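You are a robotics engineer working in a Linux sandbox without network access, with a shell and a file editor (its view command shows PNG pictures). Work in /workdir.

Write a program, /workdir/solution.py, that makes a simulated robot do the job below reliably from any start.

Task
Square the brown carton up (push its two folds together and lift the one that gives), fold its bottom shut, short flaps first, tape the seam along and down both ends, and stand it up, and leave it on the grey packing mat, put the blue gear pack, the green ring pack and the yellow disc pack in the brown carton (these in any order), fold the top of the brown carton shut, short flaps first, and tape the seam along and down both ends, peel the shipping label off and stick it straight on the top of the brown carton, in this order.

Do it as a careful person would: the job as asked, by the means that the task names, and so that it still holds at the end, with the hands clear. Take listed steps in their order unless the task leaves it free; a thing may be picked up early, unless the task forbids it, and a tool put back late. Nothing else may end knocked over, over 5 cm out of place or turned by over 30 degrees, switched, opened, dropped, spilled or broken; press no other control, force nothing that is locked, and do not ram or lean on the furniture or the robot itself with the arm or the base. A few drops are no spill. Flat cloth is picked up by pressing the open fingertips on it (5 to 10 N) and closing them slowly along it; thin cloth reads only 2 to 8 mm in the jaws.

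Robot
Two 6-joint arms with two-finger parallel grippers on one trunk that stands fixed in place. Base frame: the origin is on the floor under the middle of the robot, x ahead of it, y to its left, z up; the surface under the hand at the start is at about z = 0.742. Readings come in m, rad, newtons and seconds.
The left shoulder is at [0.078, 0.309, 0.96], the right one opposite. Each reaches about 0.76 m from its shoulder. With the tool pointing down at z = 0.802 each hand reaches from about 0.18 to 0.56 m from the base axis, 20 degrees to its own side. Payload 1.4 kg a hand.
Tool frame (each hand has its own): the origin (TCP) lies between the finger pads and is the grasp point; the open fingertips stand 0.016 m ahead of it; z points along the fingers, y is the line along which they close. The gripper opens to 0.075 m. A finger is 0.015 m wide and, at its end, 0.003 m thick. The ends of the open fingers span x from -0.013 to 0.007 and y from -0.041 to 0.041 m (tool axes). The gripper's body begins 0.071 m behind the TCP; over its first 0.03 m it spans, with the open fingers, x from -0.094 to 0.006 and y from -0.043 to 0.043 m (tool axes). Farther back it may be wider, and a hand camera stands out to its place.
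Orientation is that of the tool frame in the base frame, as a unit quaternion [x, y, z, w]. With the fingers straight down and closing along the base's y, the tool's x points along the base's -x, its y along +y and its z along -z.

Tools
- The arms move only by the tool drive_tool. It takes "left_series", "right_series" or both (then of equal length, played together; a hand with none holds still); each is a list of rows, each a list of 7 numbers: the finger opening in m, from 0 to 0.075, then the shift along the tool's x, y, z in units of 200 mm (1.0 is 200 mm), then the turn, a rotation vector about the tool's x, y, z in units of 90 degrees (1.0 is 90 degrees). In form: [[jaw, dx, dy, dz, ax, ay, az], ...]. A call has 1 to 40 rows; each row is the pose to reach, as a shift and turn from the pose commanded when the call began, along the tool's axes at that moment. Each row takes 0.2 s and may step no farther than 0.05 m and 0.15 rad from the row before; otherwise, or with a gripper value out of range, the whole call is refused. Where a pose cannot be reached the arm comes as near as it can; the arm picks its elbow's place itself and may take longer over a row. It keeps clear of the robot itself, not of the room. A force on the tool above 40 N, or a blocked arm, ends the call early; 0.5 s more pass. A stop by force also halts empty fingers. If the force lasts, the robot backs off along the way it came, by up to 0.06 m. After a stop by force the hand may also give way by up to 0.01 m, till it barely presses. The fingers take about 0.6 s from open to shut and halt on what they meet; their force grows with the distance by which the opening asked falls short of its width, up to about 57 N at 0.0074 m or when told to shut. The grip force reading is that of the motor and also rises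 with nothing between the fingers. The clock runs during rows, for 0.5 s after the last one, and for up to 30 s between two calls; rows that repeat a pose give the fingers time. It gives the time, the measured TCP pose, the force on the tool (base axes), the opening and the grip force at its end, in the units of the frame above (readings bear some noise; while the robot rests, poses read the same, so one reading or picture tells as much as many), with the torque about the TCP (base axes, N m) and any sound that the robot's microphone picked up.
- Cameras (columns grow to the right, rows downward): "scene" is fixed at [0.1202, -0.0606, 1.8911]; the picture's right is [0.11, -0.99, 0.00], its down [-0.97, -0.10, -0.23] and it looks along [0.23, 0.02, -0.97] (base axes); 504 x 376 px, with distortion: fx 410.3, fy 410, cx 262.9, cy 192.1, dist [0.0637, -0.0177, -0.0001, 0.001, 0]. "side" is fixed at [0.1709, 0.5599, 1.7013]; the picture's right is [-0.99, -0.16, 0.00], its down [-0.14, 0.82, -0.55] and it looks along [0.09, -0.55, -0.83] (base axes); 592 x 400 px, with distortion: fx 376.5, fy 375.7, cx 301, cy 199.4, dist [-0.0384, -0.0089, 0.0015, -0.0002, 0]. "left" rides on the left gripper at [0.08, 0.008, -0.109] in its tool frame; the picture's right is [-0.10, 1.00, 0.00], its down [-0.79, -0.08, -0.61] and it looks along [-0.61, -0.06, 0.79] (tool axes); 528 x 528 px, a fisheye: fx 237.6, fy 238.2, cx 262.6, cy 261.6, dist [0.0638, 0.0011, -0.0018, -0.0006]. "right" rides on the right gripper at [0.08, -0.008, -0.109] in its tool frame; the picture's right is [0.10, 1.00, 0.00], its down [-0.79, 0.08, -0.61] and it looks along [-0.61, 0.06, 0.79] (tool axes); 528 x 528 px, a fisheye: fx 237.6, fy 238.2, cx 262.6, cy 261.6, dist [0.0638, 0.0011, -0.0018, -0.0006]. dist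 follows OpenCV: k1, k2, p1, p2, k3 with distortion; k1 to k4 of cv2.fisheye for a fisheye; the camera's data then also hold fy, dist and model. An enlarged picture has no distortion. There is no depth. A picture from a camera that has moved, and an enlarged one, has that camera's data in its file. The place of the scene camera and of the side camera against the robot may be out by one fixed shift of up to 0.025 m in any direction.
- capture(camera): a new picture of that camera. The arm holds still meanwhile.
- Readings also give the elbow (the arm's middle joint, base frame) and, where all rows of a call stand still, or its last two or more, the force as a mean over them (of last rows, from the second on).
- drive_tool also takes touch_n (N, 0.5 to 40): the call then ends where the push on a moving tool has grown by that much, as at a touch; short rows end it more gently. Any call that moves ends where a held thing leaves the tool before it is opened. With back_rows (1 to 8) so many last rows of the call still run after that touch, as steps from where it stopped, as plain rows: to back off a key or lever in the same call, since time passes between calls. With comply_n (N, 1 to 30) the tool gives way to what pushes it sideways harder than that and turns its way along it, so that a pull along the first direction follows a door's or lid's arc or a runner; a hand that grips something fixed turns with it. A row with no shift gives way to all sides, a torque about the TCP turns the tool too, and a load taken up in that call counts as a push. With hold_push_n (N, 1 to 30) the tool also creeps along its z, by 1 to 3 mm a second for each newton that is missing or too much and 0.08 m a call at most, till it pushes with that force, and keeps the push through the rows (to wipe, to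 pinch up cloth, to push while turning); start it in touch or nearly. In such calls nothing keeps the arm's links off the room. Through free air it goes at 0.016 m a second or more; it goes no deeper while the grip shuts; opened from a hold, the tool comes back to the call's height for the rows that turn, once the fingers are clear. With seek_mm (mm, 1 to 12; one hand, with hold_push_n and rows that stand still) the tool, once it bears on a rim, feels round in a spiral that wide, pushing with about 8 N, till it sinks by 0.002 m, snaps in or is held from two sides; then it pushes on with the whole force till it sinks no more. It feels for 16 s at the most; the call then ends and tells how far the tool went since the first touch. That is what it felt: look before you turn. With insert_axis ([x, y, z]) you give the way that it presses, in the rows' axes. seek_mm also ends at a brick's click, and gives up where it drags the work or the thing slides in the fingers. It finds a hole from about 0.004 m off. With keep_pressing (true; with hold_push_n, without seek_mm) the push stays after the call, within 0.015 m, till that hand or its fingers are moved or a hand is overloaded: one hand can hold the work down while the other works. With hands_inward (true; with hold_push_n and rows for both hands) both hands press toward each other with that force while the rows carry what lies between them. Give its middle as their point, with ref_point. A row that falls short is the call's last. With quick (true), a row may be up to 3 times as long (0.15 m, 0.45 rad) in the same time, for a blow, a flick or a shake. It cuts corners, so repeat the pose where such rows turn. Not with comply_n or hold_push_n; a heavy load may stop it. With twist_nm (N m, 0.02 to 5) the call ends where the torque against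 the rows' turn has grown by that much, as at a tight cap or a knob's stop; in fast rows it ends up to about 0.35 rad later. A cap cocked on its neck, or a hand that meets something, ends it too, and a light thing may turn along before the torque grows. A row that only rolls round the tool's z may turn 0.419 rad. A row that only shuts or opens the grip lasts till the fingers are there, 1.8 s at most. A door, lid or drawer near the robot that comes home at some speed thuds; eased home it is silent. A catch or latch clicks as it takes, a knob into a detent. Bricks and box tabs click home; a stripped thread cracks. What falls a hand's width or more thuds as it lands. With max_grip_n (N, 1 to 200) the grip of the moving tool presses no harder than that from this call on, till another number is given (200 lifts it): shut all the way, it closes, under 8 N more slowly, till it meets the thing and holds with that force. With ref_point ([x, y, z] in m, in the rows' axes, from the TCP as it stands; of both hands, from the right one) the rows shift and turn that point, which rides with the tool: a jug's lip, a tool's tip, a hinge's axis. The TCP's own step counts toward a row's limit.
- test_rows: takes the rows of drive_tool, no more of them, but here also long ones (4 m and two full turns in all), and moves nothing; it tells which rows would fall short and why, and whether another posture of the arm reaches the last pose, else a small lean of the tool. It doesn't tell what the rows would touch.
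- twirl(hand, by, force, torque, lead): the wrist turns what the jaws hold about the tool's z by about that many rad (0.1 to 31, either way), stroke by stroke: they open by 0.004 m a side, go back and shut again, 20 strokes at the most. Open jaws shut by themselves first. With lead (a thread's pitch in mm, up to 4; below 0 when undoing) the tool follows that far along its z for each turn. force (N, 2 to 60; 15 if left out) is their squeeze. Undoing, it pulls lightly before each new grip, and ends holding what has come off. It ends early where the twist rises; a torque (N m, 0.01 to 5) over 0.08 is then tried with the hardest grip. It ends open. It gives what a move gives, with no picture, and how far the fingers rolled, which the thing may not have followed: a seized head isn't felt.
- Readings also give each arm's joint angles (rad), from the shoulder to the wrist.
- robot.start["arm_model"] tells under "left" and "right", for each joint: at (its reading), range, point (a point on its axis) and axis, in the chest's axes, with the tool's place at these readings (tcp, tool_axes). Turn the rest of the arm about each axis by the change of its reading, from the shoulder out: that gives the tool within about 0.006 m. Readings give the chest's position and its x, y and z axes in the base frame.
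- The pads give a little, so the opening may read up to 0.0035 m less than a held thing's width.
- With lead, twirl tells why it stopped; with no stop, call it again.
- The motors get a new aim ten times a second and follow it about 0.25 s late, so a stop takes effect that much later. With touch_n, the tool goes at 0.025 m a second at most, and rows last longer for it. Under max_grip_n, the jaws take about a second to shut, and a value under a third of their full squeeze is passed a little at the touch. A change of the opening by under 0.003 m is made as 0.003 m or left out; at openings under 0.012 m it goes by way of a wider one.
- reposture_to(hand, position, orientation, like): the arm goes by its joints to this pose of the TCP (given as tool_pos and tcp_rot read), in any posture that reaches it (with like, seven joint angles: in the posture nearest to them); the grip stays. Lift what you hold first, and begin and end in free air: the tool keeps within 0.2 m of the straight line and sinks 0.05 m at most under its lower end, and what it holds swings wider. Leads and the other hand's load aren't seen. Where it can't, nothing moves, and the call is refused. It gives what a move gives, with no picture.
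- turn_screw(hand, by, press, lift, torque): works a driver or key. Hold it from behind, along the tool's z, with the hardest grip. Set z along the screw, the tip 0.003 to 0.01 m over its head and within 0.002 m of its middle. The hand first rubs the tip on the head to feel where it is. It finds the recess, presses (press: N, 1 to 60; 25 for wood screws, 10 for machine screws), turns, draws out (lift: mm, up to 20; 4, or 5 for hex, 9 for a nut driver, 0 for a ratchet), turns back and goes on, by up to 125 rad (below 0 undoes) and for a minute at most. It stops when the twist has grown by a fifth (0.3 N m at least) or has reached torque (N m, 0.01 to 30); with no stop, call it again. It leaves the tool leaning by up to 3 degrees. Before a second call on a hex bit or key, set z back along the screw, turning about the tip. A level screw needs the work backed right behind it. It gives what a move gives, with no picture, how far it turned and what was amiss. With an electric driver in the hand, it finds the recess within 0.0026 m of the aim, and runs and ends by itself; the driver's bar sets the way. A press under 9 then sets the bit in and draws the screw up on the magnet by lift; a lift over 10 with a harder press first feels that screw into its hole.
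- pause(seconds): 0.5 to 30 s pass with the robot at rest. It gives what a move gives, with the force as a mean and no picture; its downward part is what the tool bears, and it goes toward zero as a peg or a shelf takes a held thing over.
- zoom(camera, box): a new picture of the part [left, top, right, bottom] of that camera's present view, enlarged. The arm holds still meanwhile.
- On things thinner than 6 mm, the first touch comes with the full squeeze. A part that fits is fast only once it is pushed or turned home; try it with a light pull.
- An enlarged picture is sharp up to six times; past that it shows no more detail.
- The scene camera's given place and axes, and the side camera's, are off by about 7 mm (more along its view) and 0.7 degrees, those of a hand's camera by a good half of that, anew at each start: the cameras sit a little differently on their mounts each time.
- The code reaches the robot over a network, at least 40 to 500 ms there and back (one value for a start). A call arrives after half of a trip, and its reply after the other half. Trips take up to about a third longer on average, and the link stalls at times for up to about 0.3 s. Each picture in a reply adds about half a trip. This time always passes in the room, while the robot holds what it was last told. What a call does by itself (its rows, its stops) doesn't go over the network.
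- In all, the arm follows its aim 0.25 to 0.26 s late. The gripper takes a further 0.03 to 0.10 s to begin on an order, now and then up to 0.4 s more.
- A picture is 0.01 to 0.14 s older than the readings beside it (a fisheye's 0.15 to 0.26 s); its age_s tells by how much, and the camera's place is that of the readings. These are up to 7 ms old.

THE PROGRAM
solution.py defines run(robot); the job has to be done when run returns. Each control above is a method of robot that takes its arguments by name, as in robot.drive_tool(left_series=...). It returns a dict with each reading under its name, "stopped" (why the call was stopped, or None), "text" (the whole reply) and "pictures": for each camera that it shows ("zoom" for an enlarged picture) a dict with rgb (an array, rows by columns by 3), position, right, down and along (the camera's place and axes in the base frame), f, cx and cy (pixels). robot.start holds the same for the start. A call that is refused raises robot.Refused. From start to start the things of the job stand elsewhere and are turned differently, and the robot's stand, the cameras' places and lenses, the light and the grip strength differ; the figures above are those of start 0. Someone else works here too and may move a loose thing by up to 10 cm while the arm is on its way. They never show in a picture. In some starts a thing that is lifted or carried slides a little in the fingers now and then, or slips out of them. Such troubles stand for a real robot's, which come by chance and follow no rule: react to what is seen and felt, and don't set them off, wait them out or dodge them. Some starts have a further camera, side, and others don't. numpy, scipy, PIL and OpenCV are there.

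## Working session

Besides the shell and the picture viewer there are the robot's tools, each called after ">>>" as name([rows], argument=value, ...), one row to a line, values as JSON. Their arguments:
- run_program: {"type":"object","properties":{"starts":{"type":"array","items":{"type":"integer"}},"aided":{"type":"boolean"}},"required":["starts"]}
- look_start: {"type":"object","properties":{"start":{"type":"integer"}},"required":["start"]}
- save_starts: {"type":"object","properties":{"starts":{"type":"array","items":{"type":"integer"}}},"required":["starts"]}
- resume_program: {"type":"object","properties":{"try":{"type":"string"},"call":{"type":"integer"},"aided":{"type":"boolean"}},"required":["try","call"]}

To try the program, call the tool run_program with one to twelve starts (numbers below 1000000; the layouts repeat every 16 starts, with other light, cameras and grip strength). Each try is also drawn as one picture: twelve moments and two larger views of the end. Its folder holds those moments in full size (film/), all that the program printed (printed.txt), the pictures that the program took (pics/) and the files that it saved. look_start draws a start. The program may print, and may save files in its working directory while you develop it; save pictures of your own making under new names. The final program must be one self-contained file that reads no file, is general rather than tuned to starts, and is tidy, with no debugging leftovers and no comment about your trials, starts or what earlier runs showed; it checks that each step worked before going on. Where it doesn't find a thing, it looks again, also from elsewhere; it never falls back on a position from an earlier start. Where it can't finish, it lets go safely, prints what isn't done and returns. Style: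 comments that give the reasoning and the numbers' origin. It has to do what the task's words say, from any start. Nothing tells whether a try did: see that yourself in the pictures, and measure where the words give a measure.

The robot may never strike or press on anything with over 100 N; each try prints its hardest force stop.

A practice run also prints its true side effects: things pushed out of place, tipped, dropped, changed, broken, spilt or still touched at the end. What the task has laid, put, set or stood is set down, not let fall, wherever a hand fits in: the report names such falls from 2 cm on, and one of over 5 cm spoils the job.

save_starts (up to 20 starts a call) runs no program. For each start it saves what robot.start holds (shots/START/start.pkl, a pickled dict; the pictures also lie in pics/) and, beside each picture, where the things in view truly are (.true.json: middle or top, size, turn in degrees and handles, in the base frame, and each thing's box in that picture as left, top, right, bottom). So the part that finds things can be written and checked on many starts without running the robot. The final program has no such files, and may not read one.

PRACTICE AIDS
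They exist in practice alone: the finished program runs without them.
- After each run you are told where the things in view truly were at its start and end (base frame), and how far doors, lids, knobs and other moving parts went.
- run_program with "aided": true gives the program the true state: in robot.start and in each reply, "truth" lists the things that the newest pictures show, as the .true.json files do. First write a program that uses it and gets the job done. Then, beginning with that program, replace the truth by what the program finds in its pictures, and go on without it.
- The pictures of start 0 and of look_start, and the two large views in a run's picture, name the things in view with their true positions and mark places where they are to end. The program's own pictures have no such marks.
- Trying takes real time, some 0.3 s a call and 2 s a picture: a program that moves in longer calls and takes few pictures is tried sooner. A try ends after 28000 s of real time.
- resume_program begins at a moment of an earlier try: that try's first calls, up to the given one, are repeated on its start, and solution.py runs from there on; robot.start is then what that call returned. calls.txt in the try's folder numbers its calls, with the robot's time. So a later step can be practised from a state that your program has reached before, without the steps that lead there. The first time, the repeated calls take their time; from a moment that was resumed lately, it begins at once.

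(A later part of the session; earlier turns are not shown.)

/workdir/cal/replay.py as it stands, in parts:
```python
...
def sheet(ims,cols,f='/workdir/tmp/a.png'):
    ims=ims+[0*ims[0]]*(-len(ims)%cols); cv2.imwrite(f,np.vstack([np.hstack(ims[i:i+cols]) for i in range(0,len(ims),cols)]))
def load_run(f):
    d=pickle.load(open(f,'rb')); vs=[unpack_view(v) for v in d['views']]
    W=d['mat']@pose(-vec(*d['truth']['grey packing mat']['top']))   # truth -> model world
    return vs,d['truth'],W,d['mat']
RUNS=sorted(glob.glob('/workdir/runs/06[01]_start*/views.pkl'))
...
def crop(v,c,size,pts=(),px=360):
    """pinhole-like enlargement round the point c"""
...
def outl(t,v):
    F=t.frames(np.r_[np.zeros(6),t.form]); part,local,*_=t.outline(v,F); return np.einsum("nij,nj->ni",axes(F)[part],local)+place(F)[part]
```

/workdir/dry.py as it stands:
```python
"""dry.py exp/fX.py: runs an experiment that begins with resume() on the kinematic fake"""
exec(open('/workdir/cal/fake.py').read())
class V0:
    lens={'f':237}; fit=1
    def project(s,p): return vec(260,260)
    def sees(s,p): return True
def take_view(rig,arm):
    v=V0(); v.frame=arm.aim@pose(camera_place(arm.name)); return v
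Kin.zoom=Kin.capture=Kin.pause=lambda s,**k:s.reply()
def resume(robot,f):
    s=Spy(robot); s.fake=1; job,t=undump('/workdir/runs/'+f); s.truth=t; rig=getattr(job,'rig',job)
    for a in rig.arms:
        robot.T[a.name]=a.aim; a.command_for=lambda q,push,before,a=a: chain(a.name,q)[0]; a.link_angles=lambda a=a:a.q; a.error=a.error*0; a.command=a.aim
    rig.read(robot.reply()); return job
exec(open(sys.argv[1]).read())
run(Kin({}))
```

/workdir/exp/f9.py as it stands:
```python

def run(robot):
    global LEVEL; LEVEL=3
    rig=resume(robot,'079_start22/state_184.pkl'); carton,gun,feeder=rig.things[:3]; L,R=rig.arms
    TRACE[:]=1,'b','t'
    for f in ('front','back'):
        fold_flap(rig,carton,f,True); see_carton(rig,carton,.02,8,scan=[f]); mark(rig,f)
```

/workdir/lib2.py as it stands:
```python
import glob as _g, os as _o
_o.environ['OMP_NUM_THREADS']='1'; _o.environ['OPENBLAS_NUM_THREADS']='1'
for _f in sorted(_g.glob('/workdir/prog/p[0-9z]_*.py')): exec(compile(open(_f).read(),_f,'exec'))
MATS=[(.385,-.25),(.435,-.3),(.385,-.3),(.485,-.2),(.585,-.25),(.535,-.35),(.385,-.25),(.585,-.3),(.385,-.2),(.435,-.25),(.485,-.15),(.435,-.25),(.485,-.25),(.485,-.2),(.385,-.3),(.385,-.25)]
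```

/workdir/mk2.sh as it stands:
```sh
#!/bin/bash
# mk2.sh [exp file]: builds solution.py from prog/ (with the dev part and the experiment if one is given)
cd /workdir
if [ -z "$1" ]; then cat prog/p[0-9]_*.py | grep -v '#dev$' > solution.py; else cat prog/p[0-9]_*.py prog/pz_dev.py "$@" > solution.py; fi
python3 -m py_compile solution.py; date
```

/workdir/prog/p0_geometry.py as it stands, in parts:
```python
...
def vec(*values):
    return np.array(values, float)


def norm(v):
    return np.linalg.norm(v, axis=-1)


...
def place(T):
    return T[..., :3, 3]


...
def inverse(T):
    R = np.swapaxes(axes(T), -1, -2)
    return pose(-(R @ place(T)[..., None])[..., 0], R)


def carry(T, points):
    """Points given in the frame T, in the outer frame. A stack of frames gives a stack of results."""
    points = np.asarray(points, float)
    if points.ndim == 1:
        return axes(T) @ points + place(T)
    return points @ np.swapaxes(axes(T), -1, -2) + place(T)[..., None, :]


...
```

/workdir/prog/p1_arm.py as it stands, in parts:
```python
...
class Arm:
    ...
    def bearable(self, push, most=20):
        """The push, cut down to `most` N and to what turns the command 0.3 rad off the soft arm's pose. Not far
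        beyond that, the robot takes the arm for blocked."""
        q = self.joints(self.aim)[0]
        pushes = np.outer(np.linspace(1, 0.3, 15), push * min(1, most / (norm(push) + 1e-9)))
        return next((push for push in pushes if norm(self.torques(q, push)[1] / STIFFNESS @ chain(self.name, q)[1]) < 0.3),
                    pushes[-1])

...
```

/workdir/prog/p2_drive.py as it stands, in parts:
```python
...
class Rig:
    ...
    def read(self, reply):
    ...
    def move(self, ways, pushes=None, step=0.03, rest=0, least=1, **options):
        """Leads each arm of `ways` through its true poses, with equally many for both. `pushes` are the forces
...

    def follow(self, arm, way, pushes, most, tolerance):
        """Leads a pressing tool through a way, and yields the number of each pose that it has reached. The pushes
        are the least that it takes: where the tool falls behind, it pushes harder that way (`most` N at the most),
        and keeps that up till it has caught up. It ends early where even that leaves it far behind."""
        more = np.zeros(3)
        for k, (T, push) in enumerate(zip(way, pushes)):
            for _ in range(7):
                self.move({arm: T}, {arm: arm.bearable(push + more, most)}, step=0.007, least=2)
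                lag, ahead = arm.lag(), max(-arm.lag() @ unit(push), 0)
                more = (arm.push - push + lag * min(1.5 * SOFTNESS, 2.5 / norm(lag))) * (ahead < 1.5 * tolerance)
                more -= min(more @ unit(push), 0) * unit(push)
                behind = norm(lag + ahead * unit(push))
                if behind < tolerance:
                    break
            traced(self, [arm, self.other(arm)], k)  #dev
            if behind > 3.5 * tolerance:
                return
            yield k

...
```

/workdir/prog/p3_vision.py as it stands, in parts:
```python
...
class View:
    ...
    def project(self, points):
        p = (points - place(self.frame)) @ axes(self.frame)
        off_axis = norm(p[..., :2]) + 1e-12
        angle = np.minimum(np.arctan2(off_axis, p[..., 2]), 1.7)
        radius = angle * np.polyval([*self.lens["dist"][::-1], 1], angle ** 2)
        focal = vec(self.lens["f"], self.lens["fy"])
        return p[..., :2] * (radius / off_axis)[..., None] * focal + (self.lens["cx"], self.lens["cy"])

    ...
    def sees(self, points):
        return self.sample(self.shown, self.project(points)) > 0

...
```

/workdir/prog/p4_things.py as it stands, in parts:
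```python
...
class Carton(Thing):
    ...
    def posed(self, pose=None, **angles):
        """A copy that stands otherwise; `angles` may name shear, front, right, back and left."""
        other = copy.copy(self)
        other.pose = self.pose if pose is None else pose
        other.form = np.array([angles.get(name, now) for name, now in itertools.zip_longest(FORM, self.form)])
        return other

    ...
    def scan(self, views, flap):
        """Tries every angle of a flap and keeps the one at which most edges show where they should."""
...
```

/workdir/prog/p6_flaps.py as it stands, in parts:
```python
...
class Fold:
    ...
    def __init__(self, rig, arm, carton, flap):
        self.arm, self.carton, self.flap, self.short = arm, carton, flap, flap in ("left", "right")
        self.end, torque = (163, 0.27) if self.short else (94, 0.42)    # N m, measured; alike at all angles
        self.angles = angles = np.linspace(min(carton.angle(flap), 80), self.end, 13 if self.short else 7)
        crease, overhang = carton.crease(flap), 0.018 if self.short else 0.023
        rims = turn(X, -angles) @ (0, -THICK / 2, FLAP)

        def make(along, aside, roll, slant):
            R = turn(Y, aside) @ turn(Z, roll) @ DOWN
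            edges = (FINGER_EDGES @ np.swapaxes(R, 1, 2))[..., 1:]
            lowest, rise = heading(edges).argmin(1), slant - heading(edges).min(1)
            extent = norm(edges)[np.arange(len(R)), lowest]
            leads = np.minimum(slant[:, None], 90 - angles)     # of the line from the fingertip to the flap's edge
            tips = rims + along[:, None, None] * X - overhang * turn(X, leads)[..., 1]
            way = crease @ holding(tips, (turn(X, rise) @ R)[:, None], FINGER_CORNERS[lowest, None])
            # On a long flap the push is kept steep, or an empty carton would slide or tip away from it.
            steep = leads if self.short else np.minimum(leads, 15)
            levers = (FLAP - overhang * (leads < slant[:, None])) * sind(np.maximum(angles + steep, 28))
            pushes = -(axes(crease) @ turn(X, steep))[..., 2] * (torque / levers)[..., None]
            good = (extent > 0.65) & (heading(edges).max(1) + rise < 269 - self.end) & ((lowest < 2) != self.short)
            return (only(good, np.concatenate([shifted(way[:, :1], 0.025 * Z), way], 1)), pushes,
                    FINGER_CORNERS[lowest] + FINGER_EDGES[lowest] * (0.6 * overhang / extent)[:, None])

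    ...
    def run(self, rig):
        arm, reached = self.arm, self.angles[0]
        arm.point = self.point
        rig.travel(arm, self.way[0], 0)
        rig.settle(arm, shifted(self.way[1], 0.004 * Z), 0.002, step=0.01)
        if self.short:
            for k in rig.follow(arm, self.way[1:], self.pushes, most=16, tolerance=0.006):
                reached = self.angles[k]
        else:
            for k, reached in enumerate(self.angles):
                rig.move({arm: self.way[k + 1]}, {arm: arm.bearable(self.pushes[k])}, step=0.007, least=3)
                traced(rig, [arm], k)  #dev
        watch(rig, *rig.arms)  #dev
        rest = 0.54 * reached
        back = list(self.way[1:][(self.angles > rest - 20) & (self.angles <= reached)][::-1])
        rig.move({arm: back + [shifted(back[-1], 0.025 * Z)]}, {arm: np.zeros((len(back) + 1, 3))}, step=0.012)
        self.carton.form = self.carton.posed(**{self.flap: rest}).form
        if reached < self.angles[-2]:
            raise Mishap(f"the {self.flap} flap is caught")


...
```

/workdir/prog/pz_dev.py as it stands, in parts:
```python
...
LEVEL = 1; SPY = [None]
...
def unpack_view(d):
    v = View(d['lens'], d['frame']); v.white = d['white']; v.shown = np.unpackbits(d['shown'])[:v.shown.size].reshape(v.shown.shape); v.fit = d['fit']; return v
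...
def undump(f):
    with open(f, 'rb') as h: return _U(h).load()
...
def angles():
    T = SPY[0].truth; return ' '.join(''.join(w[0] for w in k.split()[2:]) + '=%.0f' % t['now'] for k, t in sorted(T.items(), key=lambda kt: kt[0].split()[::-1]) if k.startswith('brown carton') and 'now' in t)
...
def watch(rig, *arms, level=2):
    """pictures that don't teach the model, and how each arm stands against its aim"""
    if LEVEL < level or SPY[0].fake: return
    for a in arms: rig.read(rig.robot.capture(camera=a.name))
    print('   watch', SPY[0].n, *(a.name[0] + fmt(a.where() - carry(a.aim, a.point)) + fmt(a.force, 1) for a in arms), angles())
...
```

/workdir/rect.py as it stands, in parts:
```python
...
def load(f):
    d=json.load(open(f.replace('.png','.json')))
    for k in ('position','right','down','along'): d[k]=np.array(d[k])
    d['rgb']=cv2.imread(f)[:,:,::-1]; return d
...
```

>>> resume_program(try="079_start22", call=184, aided=true)

```text
start 22: the program ran to its end; ended at 378 s after 48 calls; force stops 0; side effects: none; picture: runs/080_start22/film.png
truly, at the start (base frame, m): grey packing mat top [0.385, -0.25, 0.742], turned -90.0 degrees; blue gear pack middle [0.365, 0.194, 0.754], turned -23.0 degrees; brown carton inside top [0.38, -0.178, 0.82], turned -172.0 degrees; green ring pack middle [0.233, 0.035, 0.755], turned -68.0 degrees; yellow disc pack middle [0.452, 0.069, 0.754], turned 3.0 degrees; shipping label middle [0.55, 0.064, 0.815], turned -101.0 degrees; brown carton left wall middle [0.42, -0.217, 0.75], turned to 2.0 degrees (shut 90.0, open 0.0); brown carton left bottom flap middle [0.409, -0.133, 0.75], turned to 0.0 degrees (shut 90.0, open 0.0); brown carton left top flap middle [0.432, -0.302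, 0.75], turned to 0.0 degrees (shut 90.0, open 0.0); brown carton front bottom flap middle [0.374, -0.134, 0.744], turned to 0.0 degrees (shut 90.0, open 0.0); brown carton front top flap middle [0.397, -0.31, 0.744], turned to 0.0 degrees (shut 90.0, open 0.0); brown carton back wall middle [0.237, -0.242, 0.753], turned to 178.0 degrees (shut 90.0, open 0.0); brown carton back bottom flap middle [0.225, -0.154, 0.753], turned to 0.0 degrees (shut 90.0, open 0.0); brown carton back top flap middle [0.249, -0.33, 0.753], turned to 0.0 degrees (shut 90.0, open 0.0); brown carton right bottom flap middle [0.191, -0.163, 0.746], turned to -0.0 degrees (shut 90.0, open 0.0); leaflet middle [0.707, -0.406, 0.873], turned -94.0 degrees
truly, at the end (base frame, m): brown carton middle [0.33, -0.174, 0.868], turned -85.0 degrees; blue gear pack middle [0.365, 0.194, 0.754], turned -23.0 degrees; brown carton inside top [0.406, -0.167, 0.913], turned -85.0 degrees; green ring pack middle [0.233, 0.035, 0.755], turned -68.0 degrees; yellow disc pack middle [0.452, 0.069, 0.754], turned 3.0 degrees; shipping label middle [0.55, 0.064, 0.815], turned -101.0 degrees; brown carton front bottom flap middle [0.348, -0.173, 0.953], turned to 28.8 degrees (shut 90.0, open 0.0); brown carton right bottom flap middle [0.414, -0.244, 0.907], turned to 102.4 degrees (shut 90.0, open 0.0); brown carton back bottom flap middle [0.464, -0.167, 0.952], turned to 30.4 degrees (shut 90.0, open 0.0); brown carton right wall middle [0.416, -0.281, 0.868], turned to 88.1 degrees (shut 90.0, open 0.0); brown carton left bottom flap middle [0.399, -0.096, 0.907], turned to 102.3 degrees (shut 90.0, open 0.0); brown carton left wall middle [0.397, -0.058, 0.868], turned to 88.1 degrees (shut 90.0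, open 0.0); brown carton back wall middle [0.483, -0.165, 0.868], turned to 91.9 degrees (shut 90.0, open 0.0); brown carton right top flap middle [0.416, -0.281, 0.784], turned to 0.1 degrees (shut 90.0, open 0.0); brown carton front top flap middle [0.331, -0.174, 0.78], turned to 1.4 degrees (shut 90.0, open 0.0); brown carton left top flap middle [0.397, -0.059, 0.784], turned to 1.1 degrees (shut 90.0, open 0.0)
truly, parts that move: brown carton left wall turns from 90 (shut) to 0 (open) degrees: 2 at the start, 2 to 88.4 on the way, 88.1 at the end; brown carton left bottom flap turns from 90 (shut) to 0 (open) degrees: 0 at the start, 0 to 172 on the way, 102.3 at the end; brown carton left top flap turns from 90 (shut) to 0 (open) degrees: 0 at the start, 0 to 1.2 on the way, 1.1 at the end; brown carton front bottom flap turns from 90 (shut) to 0 (open) degrees: 0 at the start, -5 to 57.1 on the way, 28.8 at the end; brown carton front top flap turns from 90 (shut) to 0 (open) degrees: 0 at the start, -3.7 to 4.9 on the way, 1.4 at the end; brown carton back wall turns from 90 (shut) to 0 (open) degrees: 178 at the start, 91.6 to 178 on the way, 91.9 at the end; brown carton back bottom flap turns from 90 (shut) to 0 (open) degrees: 0 at the start, 0 to 59.8 on the way, 30.4 at the end; brown carton back top flap turns from 90 (shut) to 0 (open) degrees: 0 at the start, -3.3 to 8.4 on the way, -0.3 at the end
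   plan l fold the front flap 1.00 [-4 -54 -4 30]
    t 189 0 l[7 1 -2]F[3 0 -12] [336 -174 868] -83 t90 bbf=1 fbf=6 lbf=102 rbf=103 btf=1 ftf=0 ltf=1 rtf=0 rw=87
    t 191 1 l[6 1 -3]F[3 0 -11] [340 -174 868] -83 t90 bbf=1 fbf=17 lbf=102 rbf=103 btf=1 ftf=-2 ltf=1 rtf=0 rw=87
    t 193 2 l[4 1 -3]F[2 0 -7] [340 -174 868] -83 t90 bbf=1 fbf=31 lbf=102 rbf=103 btf=5 ftf=-2 ltf=1 rtf=0 rw=87
    t 195 3 l[1 1 -1]F[2 0 -6] [340 -174 868] -83 t90 bbf=1 fbf=44 lbf=102 rbf=103 btf=5 ftf=-2 ltf=1 rtf=0 rw=87
    t 197 4 l[-9 -1 5]F[2 0 -8] [344 -173 868] -83 t90 bbf=1 fbf=50 lbf=102 rbf=103 btf=8 ftf=-3 ltf=1 rtf=0 rw=87
    t 199 5 l[-17 -4 11]F[2 0 -8] [345 -173 868] -83 t90 bbf=1 fbf=54 lbf=102 rbf=103 btf=8 ftf=-4 ltf=1 rtf=0 rw=87
    t 201 6 l[-22 -7 18]F[-1 0 -8] [345 -173 868] -83 t90 bbf=1 fbf=57 lbf=102 rbf=103 btf=8 ftf=-4 ltf=1 rtf=0 rw=87
   watch 203 l[-22 -7 18][-3 1 13] r[-1 -1 -2][0 0 1] bbf=1 fbf=57 lbf=102 rbf=103 btf=8 ftf=-4 ltf=1 rtf=0 bw=93 lw=87 rw=87
  saw 208 carton 0.74 [412 -167 871] yaw -82.9 [87 29 113 4 122 -2 5 2 1] moved [1 -1 6]
      err [0.8 0.3 2.5] 0.2 bbf=1 fbf=29 lbf=102 rbf=103 btf=2 ftf=-1 ltf=1 rtf=0 bw=93 lw=87 rw=87
== front at call 208, t 342, real 46
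   plan r fold the back flap 0.97 [-70 -57 -45 30]
    t 213 0 r[-4 1 -1]F[-3 -0 -12] [334 -174 868] -83 t90 bbf=2 fbf=29 lbf=102 rbf=103 btf=1 ftf=1 ltf=1 rtf=0 rw=87
    t 215 1 r[-1 1 1]F[-3 -0 -10] [331 -174 868] -83 t90 bbf=12 fbf=29 lbf=102 rbf=103 btf=-1 ftf=3 ltf=1 rtf=0 rw=87
    t 217 2 r[7 2 7]F[-2 -0 -7] [328 -175 868] -83 t90 bbf=18 fbf=29 lbf=102 rbf=103 btf=-3 ftf=4 ltf=1 rtf=0 rw=87
    t 219 3 r[1 1 8]F[-2 -0 -6] [331 -174 868] -83 t90 bbf=39 fbf=29 lbf=102 rbf=103 btf=-1 ftf=3 ltf=1 rtf=0 rw=87
    t 221 4 r[5 2 2]F[-2 -0 -8] [328 -175 868] -83 t90 bbf=53 fbf=29 lbf=102 rbf=103 btf=-3 ftf=5 ltf=1 rtf=0 rw=87
    t 223 5 r[11 2 9]F[-2 -0 -8] [328 -175 868] -83 t90 bbf=57 fbf=29 lbf=102 rbf=103 btf=-3 ftf=5 ltf=1 rtf=0 rw=87
    t 225 6 r[21 2 14]F[1 0 -8] [328 -175 868] -83 t90 bbf=60 fbf=29 lbf=102 rbf=103 btf=-3 ftf=5 ltf=1 rtf=0 rw=87
   watch 227 l[-3 -2 -1][2 1 0] r[21 2 14][1 -1 12] bbf=60 fbf=29 lbf=102 rbf=103 btf=-3 ftf=5 ltf=1 rtf=0 bw=93 lw=87 rw=87
  saw 232 carton 0.71 [407 -168 870] yaw -85.0 [88 29 112 31 119 1 5 -1 1] moved [-5 -2 -1]
      err [0.5 0.4 2.1] 0.1 bbf=30 fbf=29 lbf=102 rbf=102 btf=-0 ftf=1 ltf=1 rtf=0 bw=92 lw=88 rw=88
== back at call 232, t 378, real 102
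```

```bash
cd /workdir && python3 - <<'E'
p='prog/p6_flaps.py'; s=open(p).read()
a=s.index('        if self.short:\n            for k in'); b=s.index('        watch(rig, *rig.arms)')
s=s[:a]+'''        for k in rig.follow(arm, self.way[1:], self.pushes, 0.006, friction=9 if self.short else 0.5):
            reached = self.angles[k]
'''+s[b:]
s=s.replace("np.minimum(leads, 15)","np.minimum(leads, np.clip(angles, 15, 26))")
s=s.replace("0.018 if self.short else 0.023","0.018")
open(p,'w').write(s)
p='prog/p2_drive.py'; s=open(p).read()
s=s.replace("def follow(self, arm, way, pushes, most, tolerance):","def follow(self, arm, way, pushes, tolerance, friction):")
s=s.replace('''it pushes harder that way (`most` N at the most),
        and keeps that up till it has caught up. It ends early where even that leaves it far behind."""''','''it pushes harder that way, and keeps that up till
        it has caught up. It ends early where even 16 N leave it far behind. So that the work doesn't slide, it
        bears down hard enough for the given `friction` under that."""''')
s=s.replace('''                self.move({arm: T}, {arm: arm.bearable(push + more, most)}, step=0.007, least=2)
''','''                wanted = push + more
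                wanted[2] = min(wanted[2], -norm(wanted[:2]) / friction) if friction < 1 else wanted[2]
                self.move({arm: T}, {arm: arm.bearable(wanted, 16)}, step=0.007, least=2)
''')
open(p,'w').write(s)
E
python3 dry.py exp/f9.py | tail; ./mk2.sh exp/f9.py
```

```text
   plan l fold the front flap 1.00 [-4 -60 -2 30]
== front at call 13, t 0, real 0
   plan r fold the back flap 0.77 [-70 -64 -60 30] 5:T4#14=9 7:T4#24=12
== back at call 26, t 0, real 1
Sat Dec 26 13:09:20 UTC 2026
```

>>> resume_program(try="079_start22", call=184, aided=true)

```text
start 22: the program ran to its end; ended at 395 s after 65 calls; force stops 0; side effects: none; picture: runs/081_start22/film.png
truly, at the start (base frame, m): grey packing mat top [0.385, -0.25, 0.742], turned -90.0 degrees; blue gear pack middle [0.365, 0.194, 0.754], turned -23.0 degrees; brown carton inside top [0.38, -0.178, 0.82], turned -172.0 degrees; green ring pack middle [0.233, 0.035, 0.755], turned -68.0 degrees; yellow disc pack middle [0.452, 0.069, 0.754], turned 3.0 degrees; shipping label middle [0.55, 0.064, 0.815], turned -101.0 degrees; brown carton left wall middle [0.42, -0.217, 0.75], turned to 2.0 degrees (shut 90.0, open 0.0); brown carton left bottom flap middle [0.409, -0.133, 0.75], turned to 0.0 degrees (shut 90.0, open 0.0); brown carton left top flap middle [0.432, -0.302, 0.75], turned to 0.0 degrees (shut 90.0, open 0.0); brown carton front bottom flap middle [0.374, -0.134, 0.744], turned to 0.0 degrees (shut 90.0, open 0.0); brown carton front top flap middle [0.397, -0.31, 0.744], turned to 0.0 degrees (shut 90.0, open 0.0); brown carton back wall middle [0.237, -0.242, 0.753], turned to 178.0 degrees (shut 90.0, open 0.0); brown carton back bottom flap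 middle [0.225, -0.154, 0.753], turned to 0.0 degrees (shut 90.0, open 0.0); brown carton back top flap middle [0.249, -0.33, 0.753], turned to 0.0 degrees (shut 90.0, open 0.0); brown carton right bottom flap middle [0.191, -0.163, 0.746], turned to -0.0 degrees (shut 90.0, open 0.0); leaflet middle [0.707, -0.406, 0.873], turned -94.0 degrees
truly, at the end (base frame, m): brown carton middle [0.339, -0.175, 0.868], turned -83.0 degrees; blue gear pack middle [0.365, 0.194, 0.754], turned -23.0 degrees; brown carton inside top [0.415, -0.165, 0.913], turned -83.0 degrees; green ring pack middle [0.233, 0.035, 0.755], turned -68.0 degrees; yellow disc pack middle [0.452, 0.069, 0.754], turned 3.0 degrees; shipping label middle [0.55, 0.064, 0.815], turned -101.0 degrees; brown carton front bottom flap middle [0.369, -0.171, 0.942], turned to 53.1 degrees (shut 90.0, open 0.0); brown carton right bottom flap middle [0.426, -0.242, 0.907], turned to 102.5 degrees (shut 90.0, open 0.0); brown carton back bottom flap middle [0.462, -0.166, 0.942], turned to 52.8 degrees (shut 90.0, open 0.0); brown carton right wall middle [0.429, -0.279, 0.868], turned to 87.4 degrees (shut 90.0, open 0.0); brown carton left bottom flap middle [0.405, -0.095, 0.907], turned to 102.4 degrees (shut 90.0, open 0.0); brown carton left wall middle [0.402, -0.057, 0.868], turned to 87.4 degrees (shut 90.0, open 0.0); brown carton back wall middle [0.492, -0.162, 0.868], turned to 92.6 degrees (shut 90.0, open 0.0); brown carton right top flap middle [0.429, -0.279, 0.784], turned to 0.1 degrees (shut 90.0, open 0.0); brown carton front top flap middle [0.34, -0.174, 0.78], turned to 2.4 degrees (shut 90.0, open 0.0); brown carton left top flap middle [0.402, -0.058, 0.784], turned to 1.1 degrees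 (shut 90.0, open 0.0)
truly, parts that move: brown carton left wall turns from 90 (shut) to 0 (open) degrees: 2 at the start, 2 to 87.8 on the way, 87.4 at the end; brown carton left bottom flap turns from 90 (shut) to 0 (open) degrees: 0 at the start, 0 to 102.5 on the way, 102.4 at the end; brown carton left top flap turns from 90 (shut) to 0 (open) degrees: 0 at the start, 0 to 1.1 on the way, 1.1 at the end; brown carton front bottom flap turns from 90 (shut) to 0 (open) degrees: 0 at the start, -1.4 to 90.7 on the way, 53.1 at the end; brown carton front top flap turns from 90 (shut) to 0 (open) degrees: 0 at the start, -2.8 to 6.4 on the way, 2.4 at the end; brown carton back wall turns from 90 (shut) to 0 (open) degrees: 178 at the start, 92.2 to 178 on the way, 92.6 at the end; brown carton back bottom flap turns from 90 (shut) to 0 (open) degrees: 0 at the start, 0 to 90.7 on the way, 52.8 at the end; brown carton back top flap turns from 90 (shut) to 0 (open) degrees: 0 at the start, -1.8 to 11.1 on the way, 0.7 at the end
F[2 0 -11] r[0 -0 -2]F[0 0 0] [340 -174 868] -83 t90 bbf=1 fbf=15 lbf=102 rbf=103 btf=1 ftf=-2 ltf=1 rtf=0 rw=87
    t 193 2 l[-2 0 -1]F[2 0 -6] r[0 -0 -2]F[0 0 0] [341 -174 868] -83 t90 bbf=1 fbf=27 lbf=102 rbf=103 btf=6 ftf=-3 ltf=1 rtf=0 rw=87
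    t 195 3 l[1 1 0]F[2 0 -5] r[0 -0 -2]F[0 0 0] [342 -174 868] -83 t90 bbf=1 fbf=42 lbf=102 rbf=103 btf=6 ftf=-2 ltf=1 rtf=0 rw=88
    t 198 4 l[-4 -2 4]F[4 0 -8] r[0 -0 -2]F[0 0 0] [349 -174 868] -83 t90 bbf=1 fbf=53 lbf=102 rbf=103 btf=11 ftf=-2 ltf=1 rtf=0 rw=88
    t 202 5 l[0 -0 -4]F[-1 -1 -8] r[0 -0 -3]F[0 0 0] [340 -175 868] -83 t90 bbf=1 fbf=91 lbf=102 rbf=103 btf=5 ftf=4 ltf=1 rtf=0 rw=88
    t 210 6 l[2 -2 9]F[-2 1 -10] r[-0 -0 -3]F[0 0 0] [340 -175 868] -83 t90 bbf=1 fbf=91 lbf=102 rbf=103 btf=5 ftf=4 ltf=1 rtf=0 rw=88
   watch 212 l[2 -2 9][0 -0 11] r[-0 -0 -3][-0 1 0] bbf=1 fbf=91 lbf=102 rbf=103 btf=5 ftf=4 ltf=1 rtf=0 bw=92 lw=88 rw=88
  saw 217 carton 0.78 [416 -167 869] yaw -82.8 [87 51 101 2 123 2 0 1 1] moved [5 -2 5]
      err [0.2 0.7 1.7] 0.4 bbf=1 fbf=53 lbf=102 rbf=103 btf=2 ftf=2 ltf=1 rtf=0 bw=93 lw=87 rw=87
== front at call 217, t 352, real 60
   plan r fold the back flap 0.70 [-70 -60 -55 29] 7:T4#24=11
    t 223 0 r[-4 -2 -0]F[-3 -0 -12] l[-1 -1 0]F[0 0 0] [340 -175 868] -83 t90 bbf=4 fbf=53 lbf=102 rbf=103 btf=2 ftf=3 ltf=1 rtf=0 rw=87
    t 225 1 r[1 -2 1]F[-2 -0 -10] l[-1 -1 0]F[0 0 0] [338 -175 868] -83 t90 bbf=13 fbf=53 lbf=102 rbf=103 btf=0 ftf=4 ltf=1 rtf=0 rw=87
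    t 228 2 r[2 -1 4]F[-3 0 -7] l[-2 -1 -0]F[0 0 0] [335 -175 868] -83 t90 bbf=25 fbf=53 lbf=102 rbf=102 btf=-2 ftf=6 ltf=1 rtf=0 rw=87
    t 230 3 r[-2 1 -1]F[-3 1 -7] l[-2 -1 -0]F[0 0 0] [337 -175 868] -83 t90 bbf=47 fbf=53 lbf=102 rbf=102 btf=-0 ftf=5 ltf=1 rtf=0 rw=87
    t 232 4 r[-2 0 -5]F[-3 0 -8] l[-2 -1 -0]F[0 0 0] [336 -175 868] -83 t90 bbf=69 fbf=53 lbf=102 rbf=102 btf=-1 ftf=6 ltf=1 rtf=0 rw=87
    t 234 5 r[-2 1 -4]F[-1 1 -8] l[-2 -1 -0]F[0 0 0] [337 -175 868] -83 t90 bbf=85 fbf=53 lbf=102 rbf=102 btf=-0 ftf=5 ltf=1 rtf=0 rw=87
    t 242 6 r[3 3 7]F[-5 -3 -14] l[-3 -2 -1]F[0 0 0] [338 -175 868] -83 t90 bbf=91 fbf=53 lbf=102 rbf=102 btf=1 ftf=4 ltf=1 rtf=0 rw=87
   watch 244 l[-3 -2 -1][1 2 1] r[3 3 7][3 1 18] bbf=91 fbf=53 lbf=102 rbf=102 btf=1 ftf=4 ltf=1 rtf=0 bw=93 lw=87 rw=87
  saw 249 carton 0.81 [415 -168 870] yaw -83.1 [87 54 102 95 124 2 -0 -2 0] moved [-1 -1 1]
      err [0.3 -0.4 2.9] 0.0 bbf=53 fbf=53 lbf=102 rbf=102 btf=1 ftf=2 ltf=1 rtf=0 bw=93 lw=87 rw=87
== back at call 249, t 394, real 124
```

```bash
cd /workdir && cat tmp/s1.py; cat cal/replay.py; ls runs/081_start22 runs/081_start22/pics | tail -40
```

```text
exec(open('/workdir/lib2.py').read()); import sys,time; LEVEL=4
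class S: fake=1
SPY[0]=S
d=undump(sys.argv[1]); views=[unpack_view(v) for v in d['views']]; c=d['thing']
for f in FORM[1:]:
    t=time.time(); c.scan(views,f); print(f,c.angle(f),time.time()-t)
print(c.fit(views,np.r_[on_table(.003,2),[2]*9],reaches=(3,2)),c.form)
exec(open('/workdir/lib2.py').read())
import sys,time
class Fake:
    class Refused(Exception): pass
    def __init__(s): s.start=dict(left_tool_pos=[.27,.45,.97],right_tool_pos=[.22,-.52,.97],**{h+k:v for h in('left','right') for k,v in(('_tcp_rot',[0,1,0,0]),('_finger_gap',.075),('_ft_force',[0,0,0]))}); s.r0=dict(s.start)
    def set(s,e):
        h=e['h']; s.r=dict(s.r0,pictures={h:e['pic']}); s.r[h+'_tool_pos']=place(e['T']); s.r[h+'_tcp_rot']=Rotation.from_matrix(axes(e['T'])).as_quat(); s.r[h+'_finger_gap']=e['gap']
    def capture(s,camera): return s.r
def overlay(v,pts=(),sc=.6):
    o=np.ascontiguousarray(v.lens['rgb'][...,::-1]).copy(); o[v.shown==0]=o[v.shown==0]//2+np.uint8([60,0,60])
    for P,c in pts:
        for p in v.project(P): cv2.circle(o,(int(round(p[0])),int(round(p[1]))),1,c,-1)
    return cv2.resize(o,None,fx=sc,fy=sc,interpolation=cv2.INTER_AREA)
def sheet(ims,cols,f='/workdir/tmp/a.png'):
    ims=ims+[0*ims[0]]*(-len(ims)%cols); cv2.imwrite(f,np.vstack([np.hstack(ims[i:i+cols]) for i in range(0,len(ims),cols)]))
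def load_run(f):
    d=pickle.load(open(f,'rb')); vs=[unpack_view(v) for v in d['views']]
    W=d['mat']@pose(-vec(*d['truth']['grey packing mat']['top']))   # truth -> model world
    return vs,d['truth'],W,d['mat']
RUNS=sorted(glob.glob('/workdir/runs/06[01]_start*/views.pkl'))
def tpose(t,W,k='centre'): return W@pose(vec(*t[k]),turn(Z,t['yaw']))
def crop(v,c,size,pts=(),px=360):
    """pinhole-like enlargement round the point c"""
    d=unit(c-place(v.frame)); r=unit(np.cross(d,Z)+1e-6); dn=np.cross(d,r); g=(np.arange(px)/px-.5)*size
    P=c+g[None,:,None]*r+g[:,None,None]*dn; uv=v.project(P).astype(np.float32)
    o=cv2.remap(np.ascontiguousarray(v.lens['rgb'][...,::-1]),uv,None,cv2.INTER_CUBIC); m=v.sample(v.shown,uv)==0; o[m]=o[m]//2+np.uint8([40,0,40])
    e=place(v.frame); D=norm(c-e)
    for Q,col in pts:
        if len(Q)==0: continue
        w=Q-e; w=w*(D/(w@d))[:,None]
        for a,b in zip((w@r/size+.5)*px,(w@dn/size+.5)*px):
            if abs(a)<5000 and abs(b)<5000: cv2.circle(o,(int(round(a)),int(round(b))),1,col,-1)
    return o
def best_views(vs,c,n): return sorted([v for v in vs if v.sees(c[None])[0]],key=lambda v:norm(place(v.frame)-c))[:n]
def outl(t,v):
    F=t.frames(np.r_[np.zeros(6),t.form]); part,local,*_=t.outline(v,F); return np.einsum("nij,nj->ni",axes(F)[part],local)+place(F)[part]
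231_scene.json
231_scene.png
233_scene.json
233_scene.png
236_scene.json
236_scene.png
240_scene.json
240_scene.png
248_scene.json
248_scene.png
249_left.json
249_left.png
250_right.json
250_right.png
253_left.json
253_left.png
255_right.json
255_right.png
262_scene.json
262_scene.png
264_scene.json
264_scene.png
267_scene.json
267_scene.png
269_scene.json
269_scene.png
271_scene.json
271_scene.png
273_scene.json
273_scene.png
281_scene.json
281_scene.png
282_left.json
282_left.png
283_right.json
283_right.png
286_left.json
286_left.png
288_right.json
288_right.png
```

```bash
cd /workdir && cat > tmp/s2.py <<'E'
exec(open('/workdir/cal/replay.py').read()); LEVEL=4
class S: fake=1
SPY[0]=S
d=undump(sys.argv[1]); views=[unpack_view(v) for v in d['views']]; c=d['thing']
c.scan(views,sys.argv[2])
ims=[crop(v,place(c.pose)+Z*.03,.42,[(outl(c,v),(0,255,0))],450) for v in views]
c2=c.posed(**eval(sys.argv[3]))
ims+=[crop(v,place(c.pose)+Z*.03,.42,[(outl(c2,v),(0,255,0))],450) for v in views]
sheet(ims,2)
E
python3 tmp/s2.py runs/081_start22/look_249.pkl back "dict(back=53,left=102,right=102)"
```

```text
   scan back [-7 -8 -8 -7 -7 -7 -9 -11 -11 -10 -7 -7 -8 -8 -5 0 -2 -5 -5 -3 4 -5 -6 -7 -5 2 7 10 30 59 47 34 29 23 23 28 30 39 39 39 45 51 54 54 57 62 60]
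```

View /workdir/tmp/a.png

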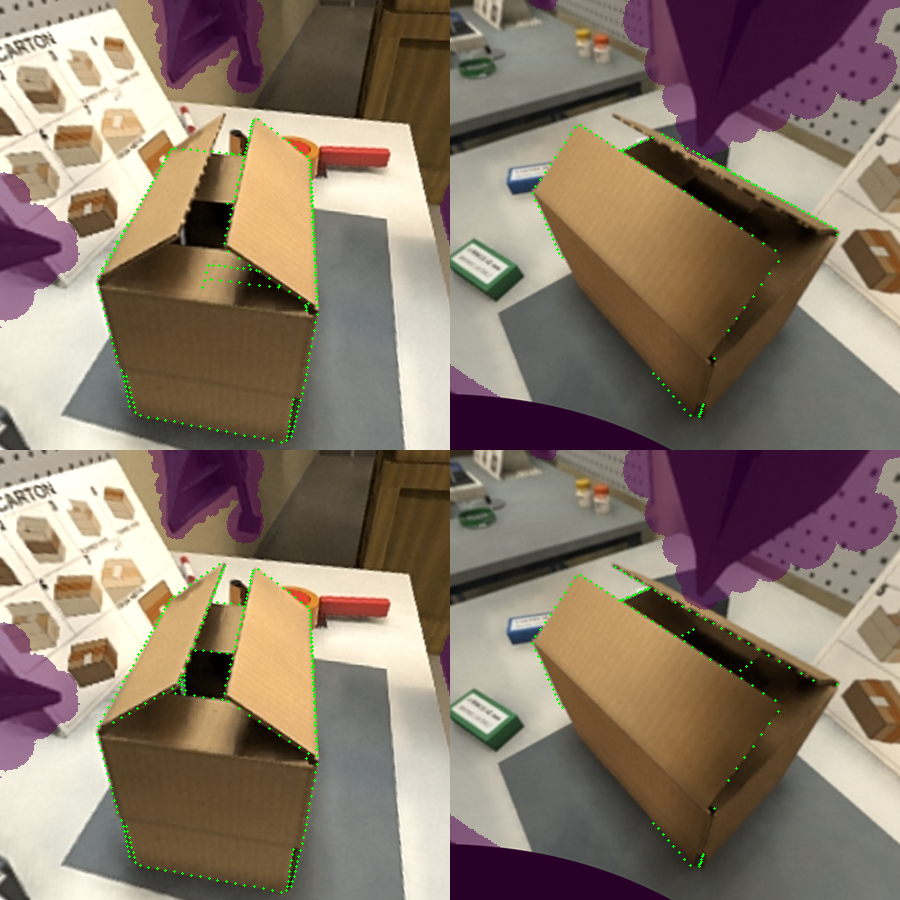

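```bash
cd /workdir && cat > tmp/g1.py <<'E'
exec(open('/workdir/cal/replay.py').read())
ims=[]
for f in RUNS[:6]:
    vs,T,W,mat=load_run(f)
    g=np.stack(np.meshgrid(np.arange(.0,-.70,-.002),np.arange(.45,-.30,-.002))[::-1]+[np.zeros((375,350))],-1) if 0 else None
    ys,xs=np.meshgrid(np.arange(-.1,-.72,-.002),np.arange(.45,-.28,-.002)); P=carry(mat,np.stack([xs,ys,0*xs],-1))
    v=max(vs,key=lambda v:v.sees(P[::10,::10]).mean()-.5*norm(place(v.frame)-carry(mat,vec(.05,-.4,.3))))
    o=cv2.remap(np.ascontiguousarray(v.lens['rgb'][...,::-1]),v.project(P).astype(np.float32),None,cv2.INTER_CUBIC)
    for x in np.arange(-.2,.41,.1):
        for y in np.arange(-.2,-.71,-.1): cv2.circle(o,(int((-.1-y)/.002),int((.45-x)/.002)),2,(0,0,255) if abs(x)<.01 else (0,255,0),-1)
    ims.append(o); print(f,place(mat),carry(inverse(mat),place(v.frame)))
sheet(ims,3)
E
python3 tmp/g1.py; python3 - <<'E'
import json,glob
for s in (0,3,5):
    for f in glob.glob('/workdir/shots/%d/pics/*.true.json'%s):
        d=json.load(open(f))
        print(s,[t['name'] for t in (d if isinstance(d,list) else d.get('things',d)) if not t['name'].startswith('brown')])
E
```

```text
/workdir/runs/060_start0/views.pkl [ 0.3839 -0.2554  0.742 ] [-0.1478 -0.1994  0.3327]
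/workdir/runs/060_start4/views.pkl [ 0.5832 -0.252   0.742 ] [-0.331  -0.1885  0.3632]
/workdir/runs/060_start5/views.pkl [ 0.5451 -0.3867  0.742 ] [-0.2993 -0.1645  0.4144]
/workdir/runs/061_start21/views.pkl [ 0.5356 -0.3504  0.742 ] [-0.4484  0.0539  0.3541]
/workdir/runs/061_start22/views.pkl [ 0.3851 -0.2477  0.742 ] [-0.15   -0.2063  0.3347]
/workdir/runs/061_start23/views.pkl [ 0.5821 -0.3041  0.742 ] [-0.4777 -0.0255  0.3514]
0 ['grey packing mat', 'blue gear pack', 'green ring pack', 'yellow disc pack', 'shipping label', 'red tape gun']
0 ['grey packing mat', 'blue gear pack', 'green ring pack', 'yellow disc pack', 'shipping label', 'red tape gun']
0 ['grey packing mat', 'blue gear pack', 'green ring pack', 'yellow disc pack', 'shipping label', 'red tape gun']
0 ['grey packing mat', 'blue gear pack', 'green ring pack', 'yellow disc pack', 'shipping label', 'red tape gun']
3 ['grey packing mat', 'blue gear pack', 'green ring pack', 'yellow disc pack', 'shipping label', 'label feeder']
3 ['grey packing mat', 'blue gear pack', 'green ring pack', 'yellow disc pack', 'shipping label', 'label feeder']
3 ['grey packing mat', 'blue gear pack', 'green ring pack', 'yellow disc pack', 'shipping label', 'label feeder']
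3 ['grey packing mat', 'blue gear pack', 'green ring pack', 'yellow disc pack', 'shipping label', 'label feeder']
5 ['grey packing mat', 'blue gear pack', 'green ring pack', 'yellow disc pack', 'shipping label']
5 ['grey packing mat', 'blue gear pack', 'green ring pack', 'yellow disc pack', 'shipping label']
5 ['grey packing mat', 'blue gear pack', 'green ring pack', 'yellow disc pack', 'shipping label']
5 ['grey packing mat', 'blue gear pack', 'green ring pack', 'yellow disc pack', 'shipping label']
```

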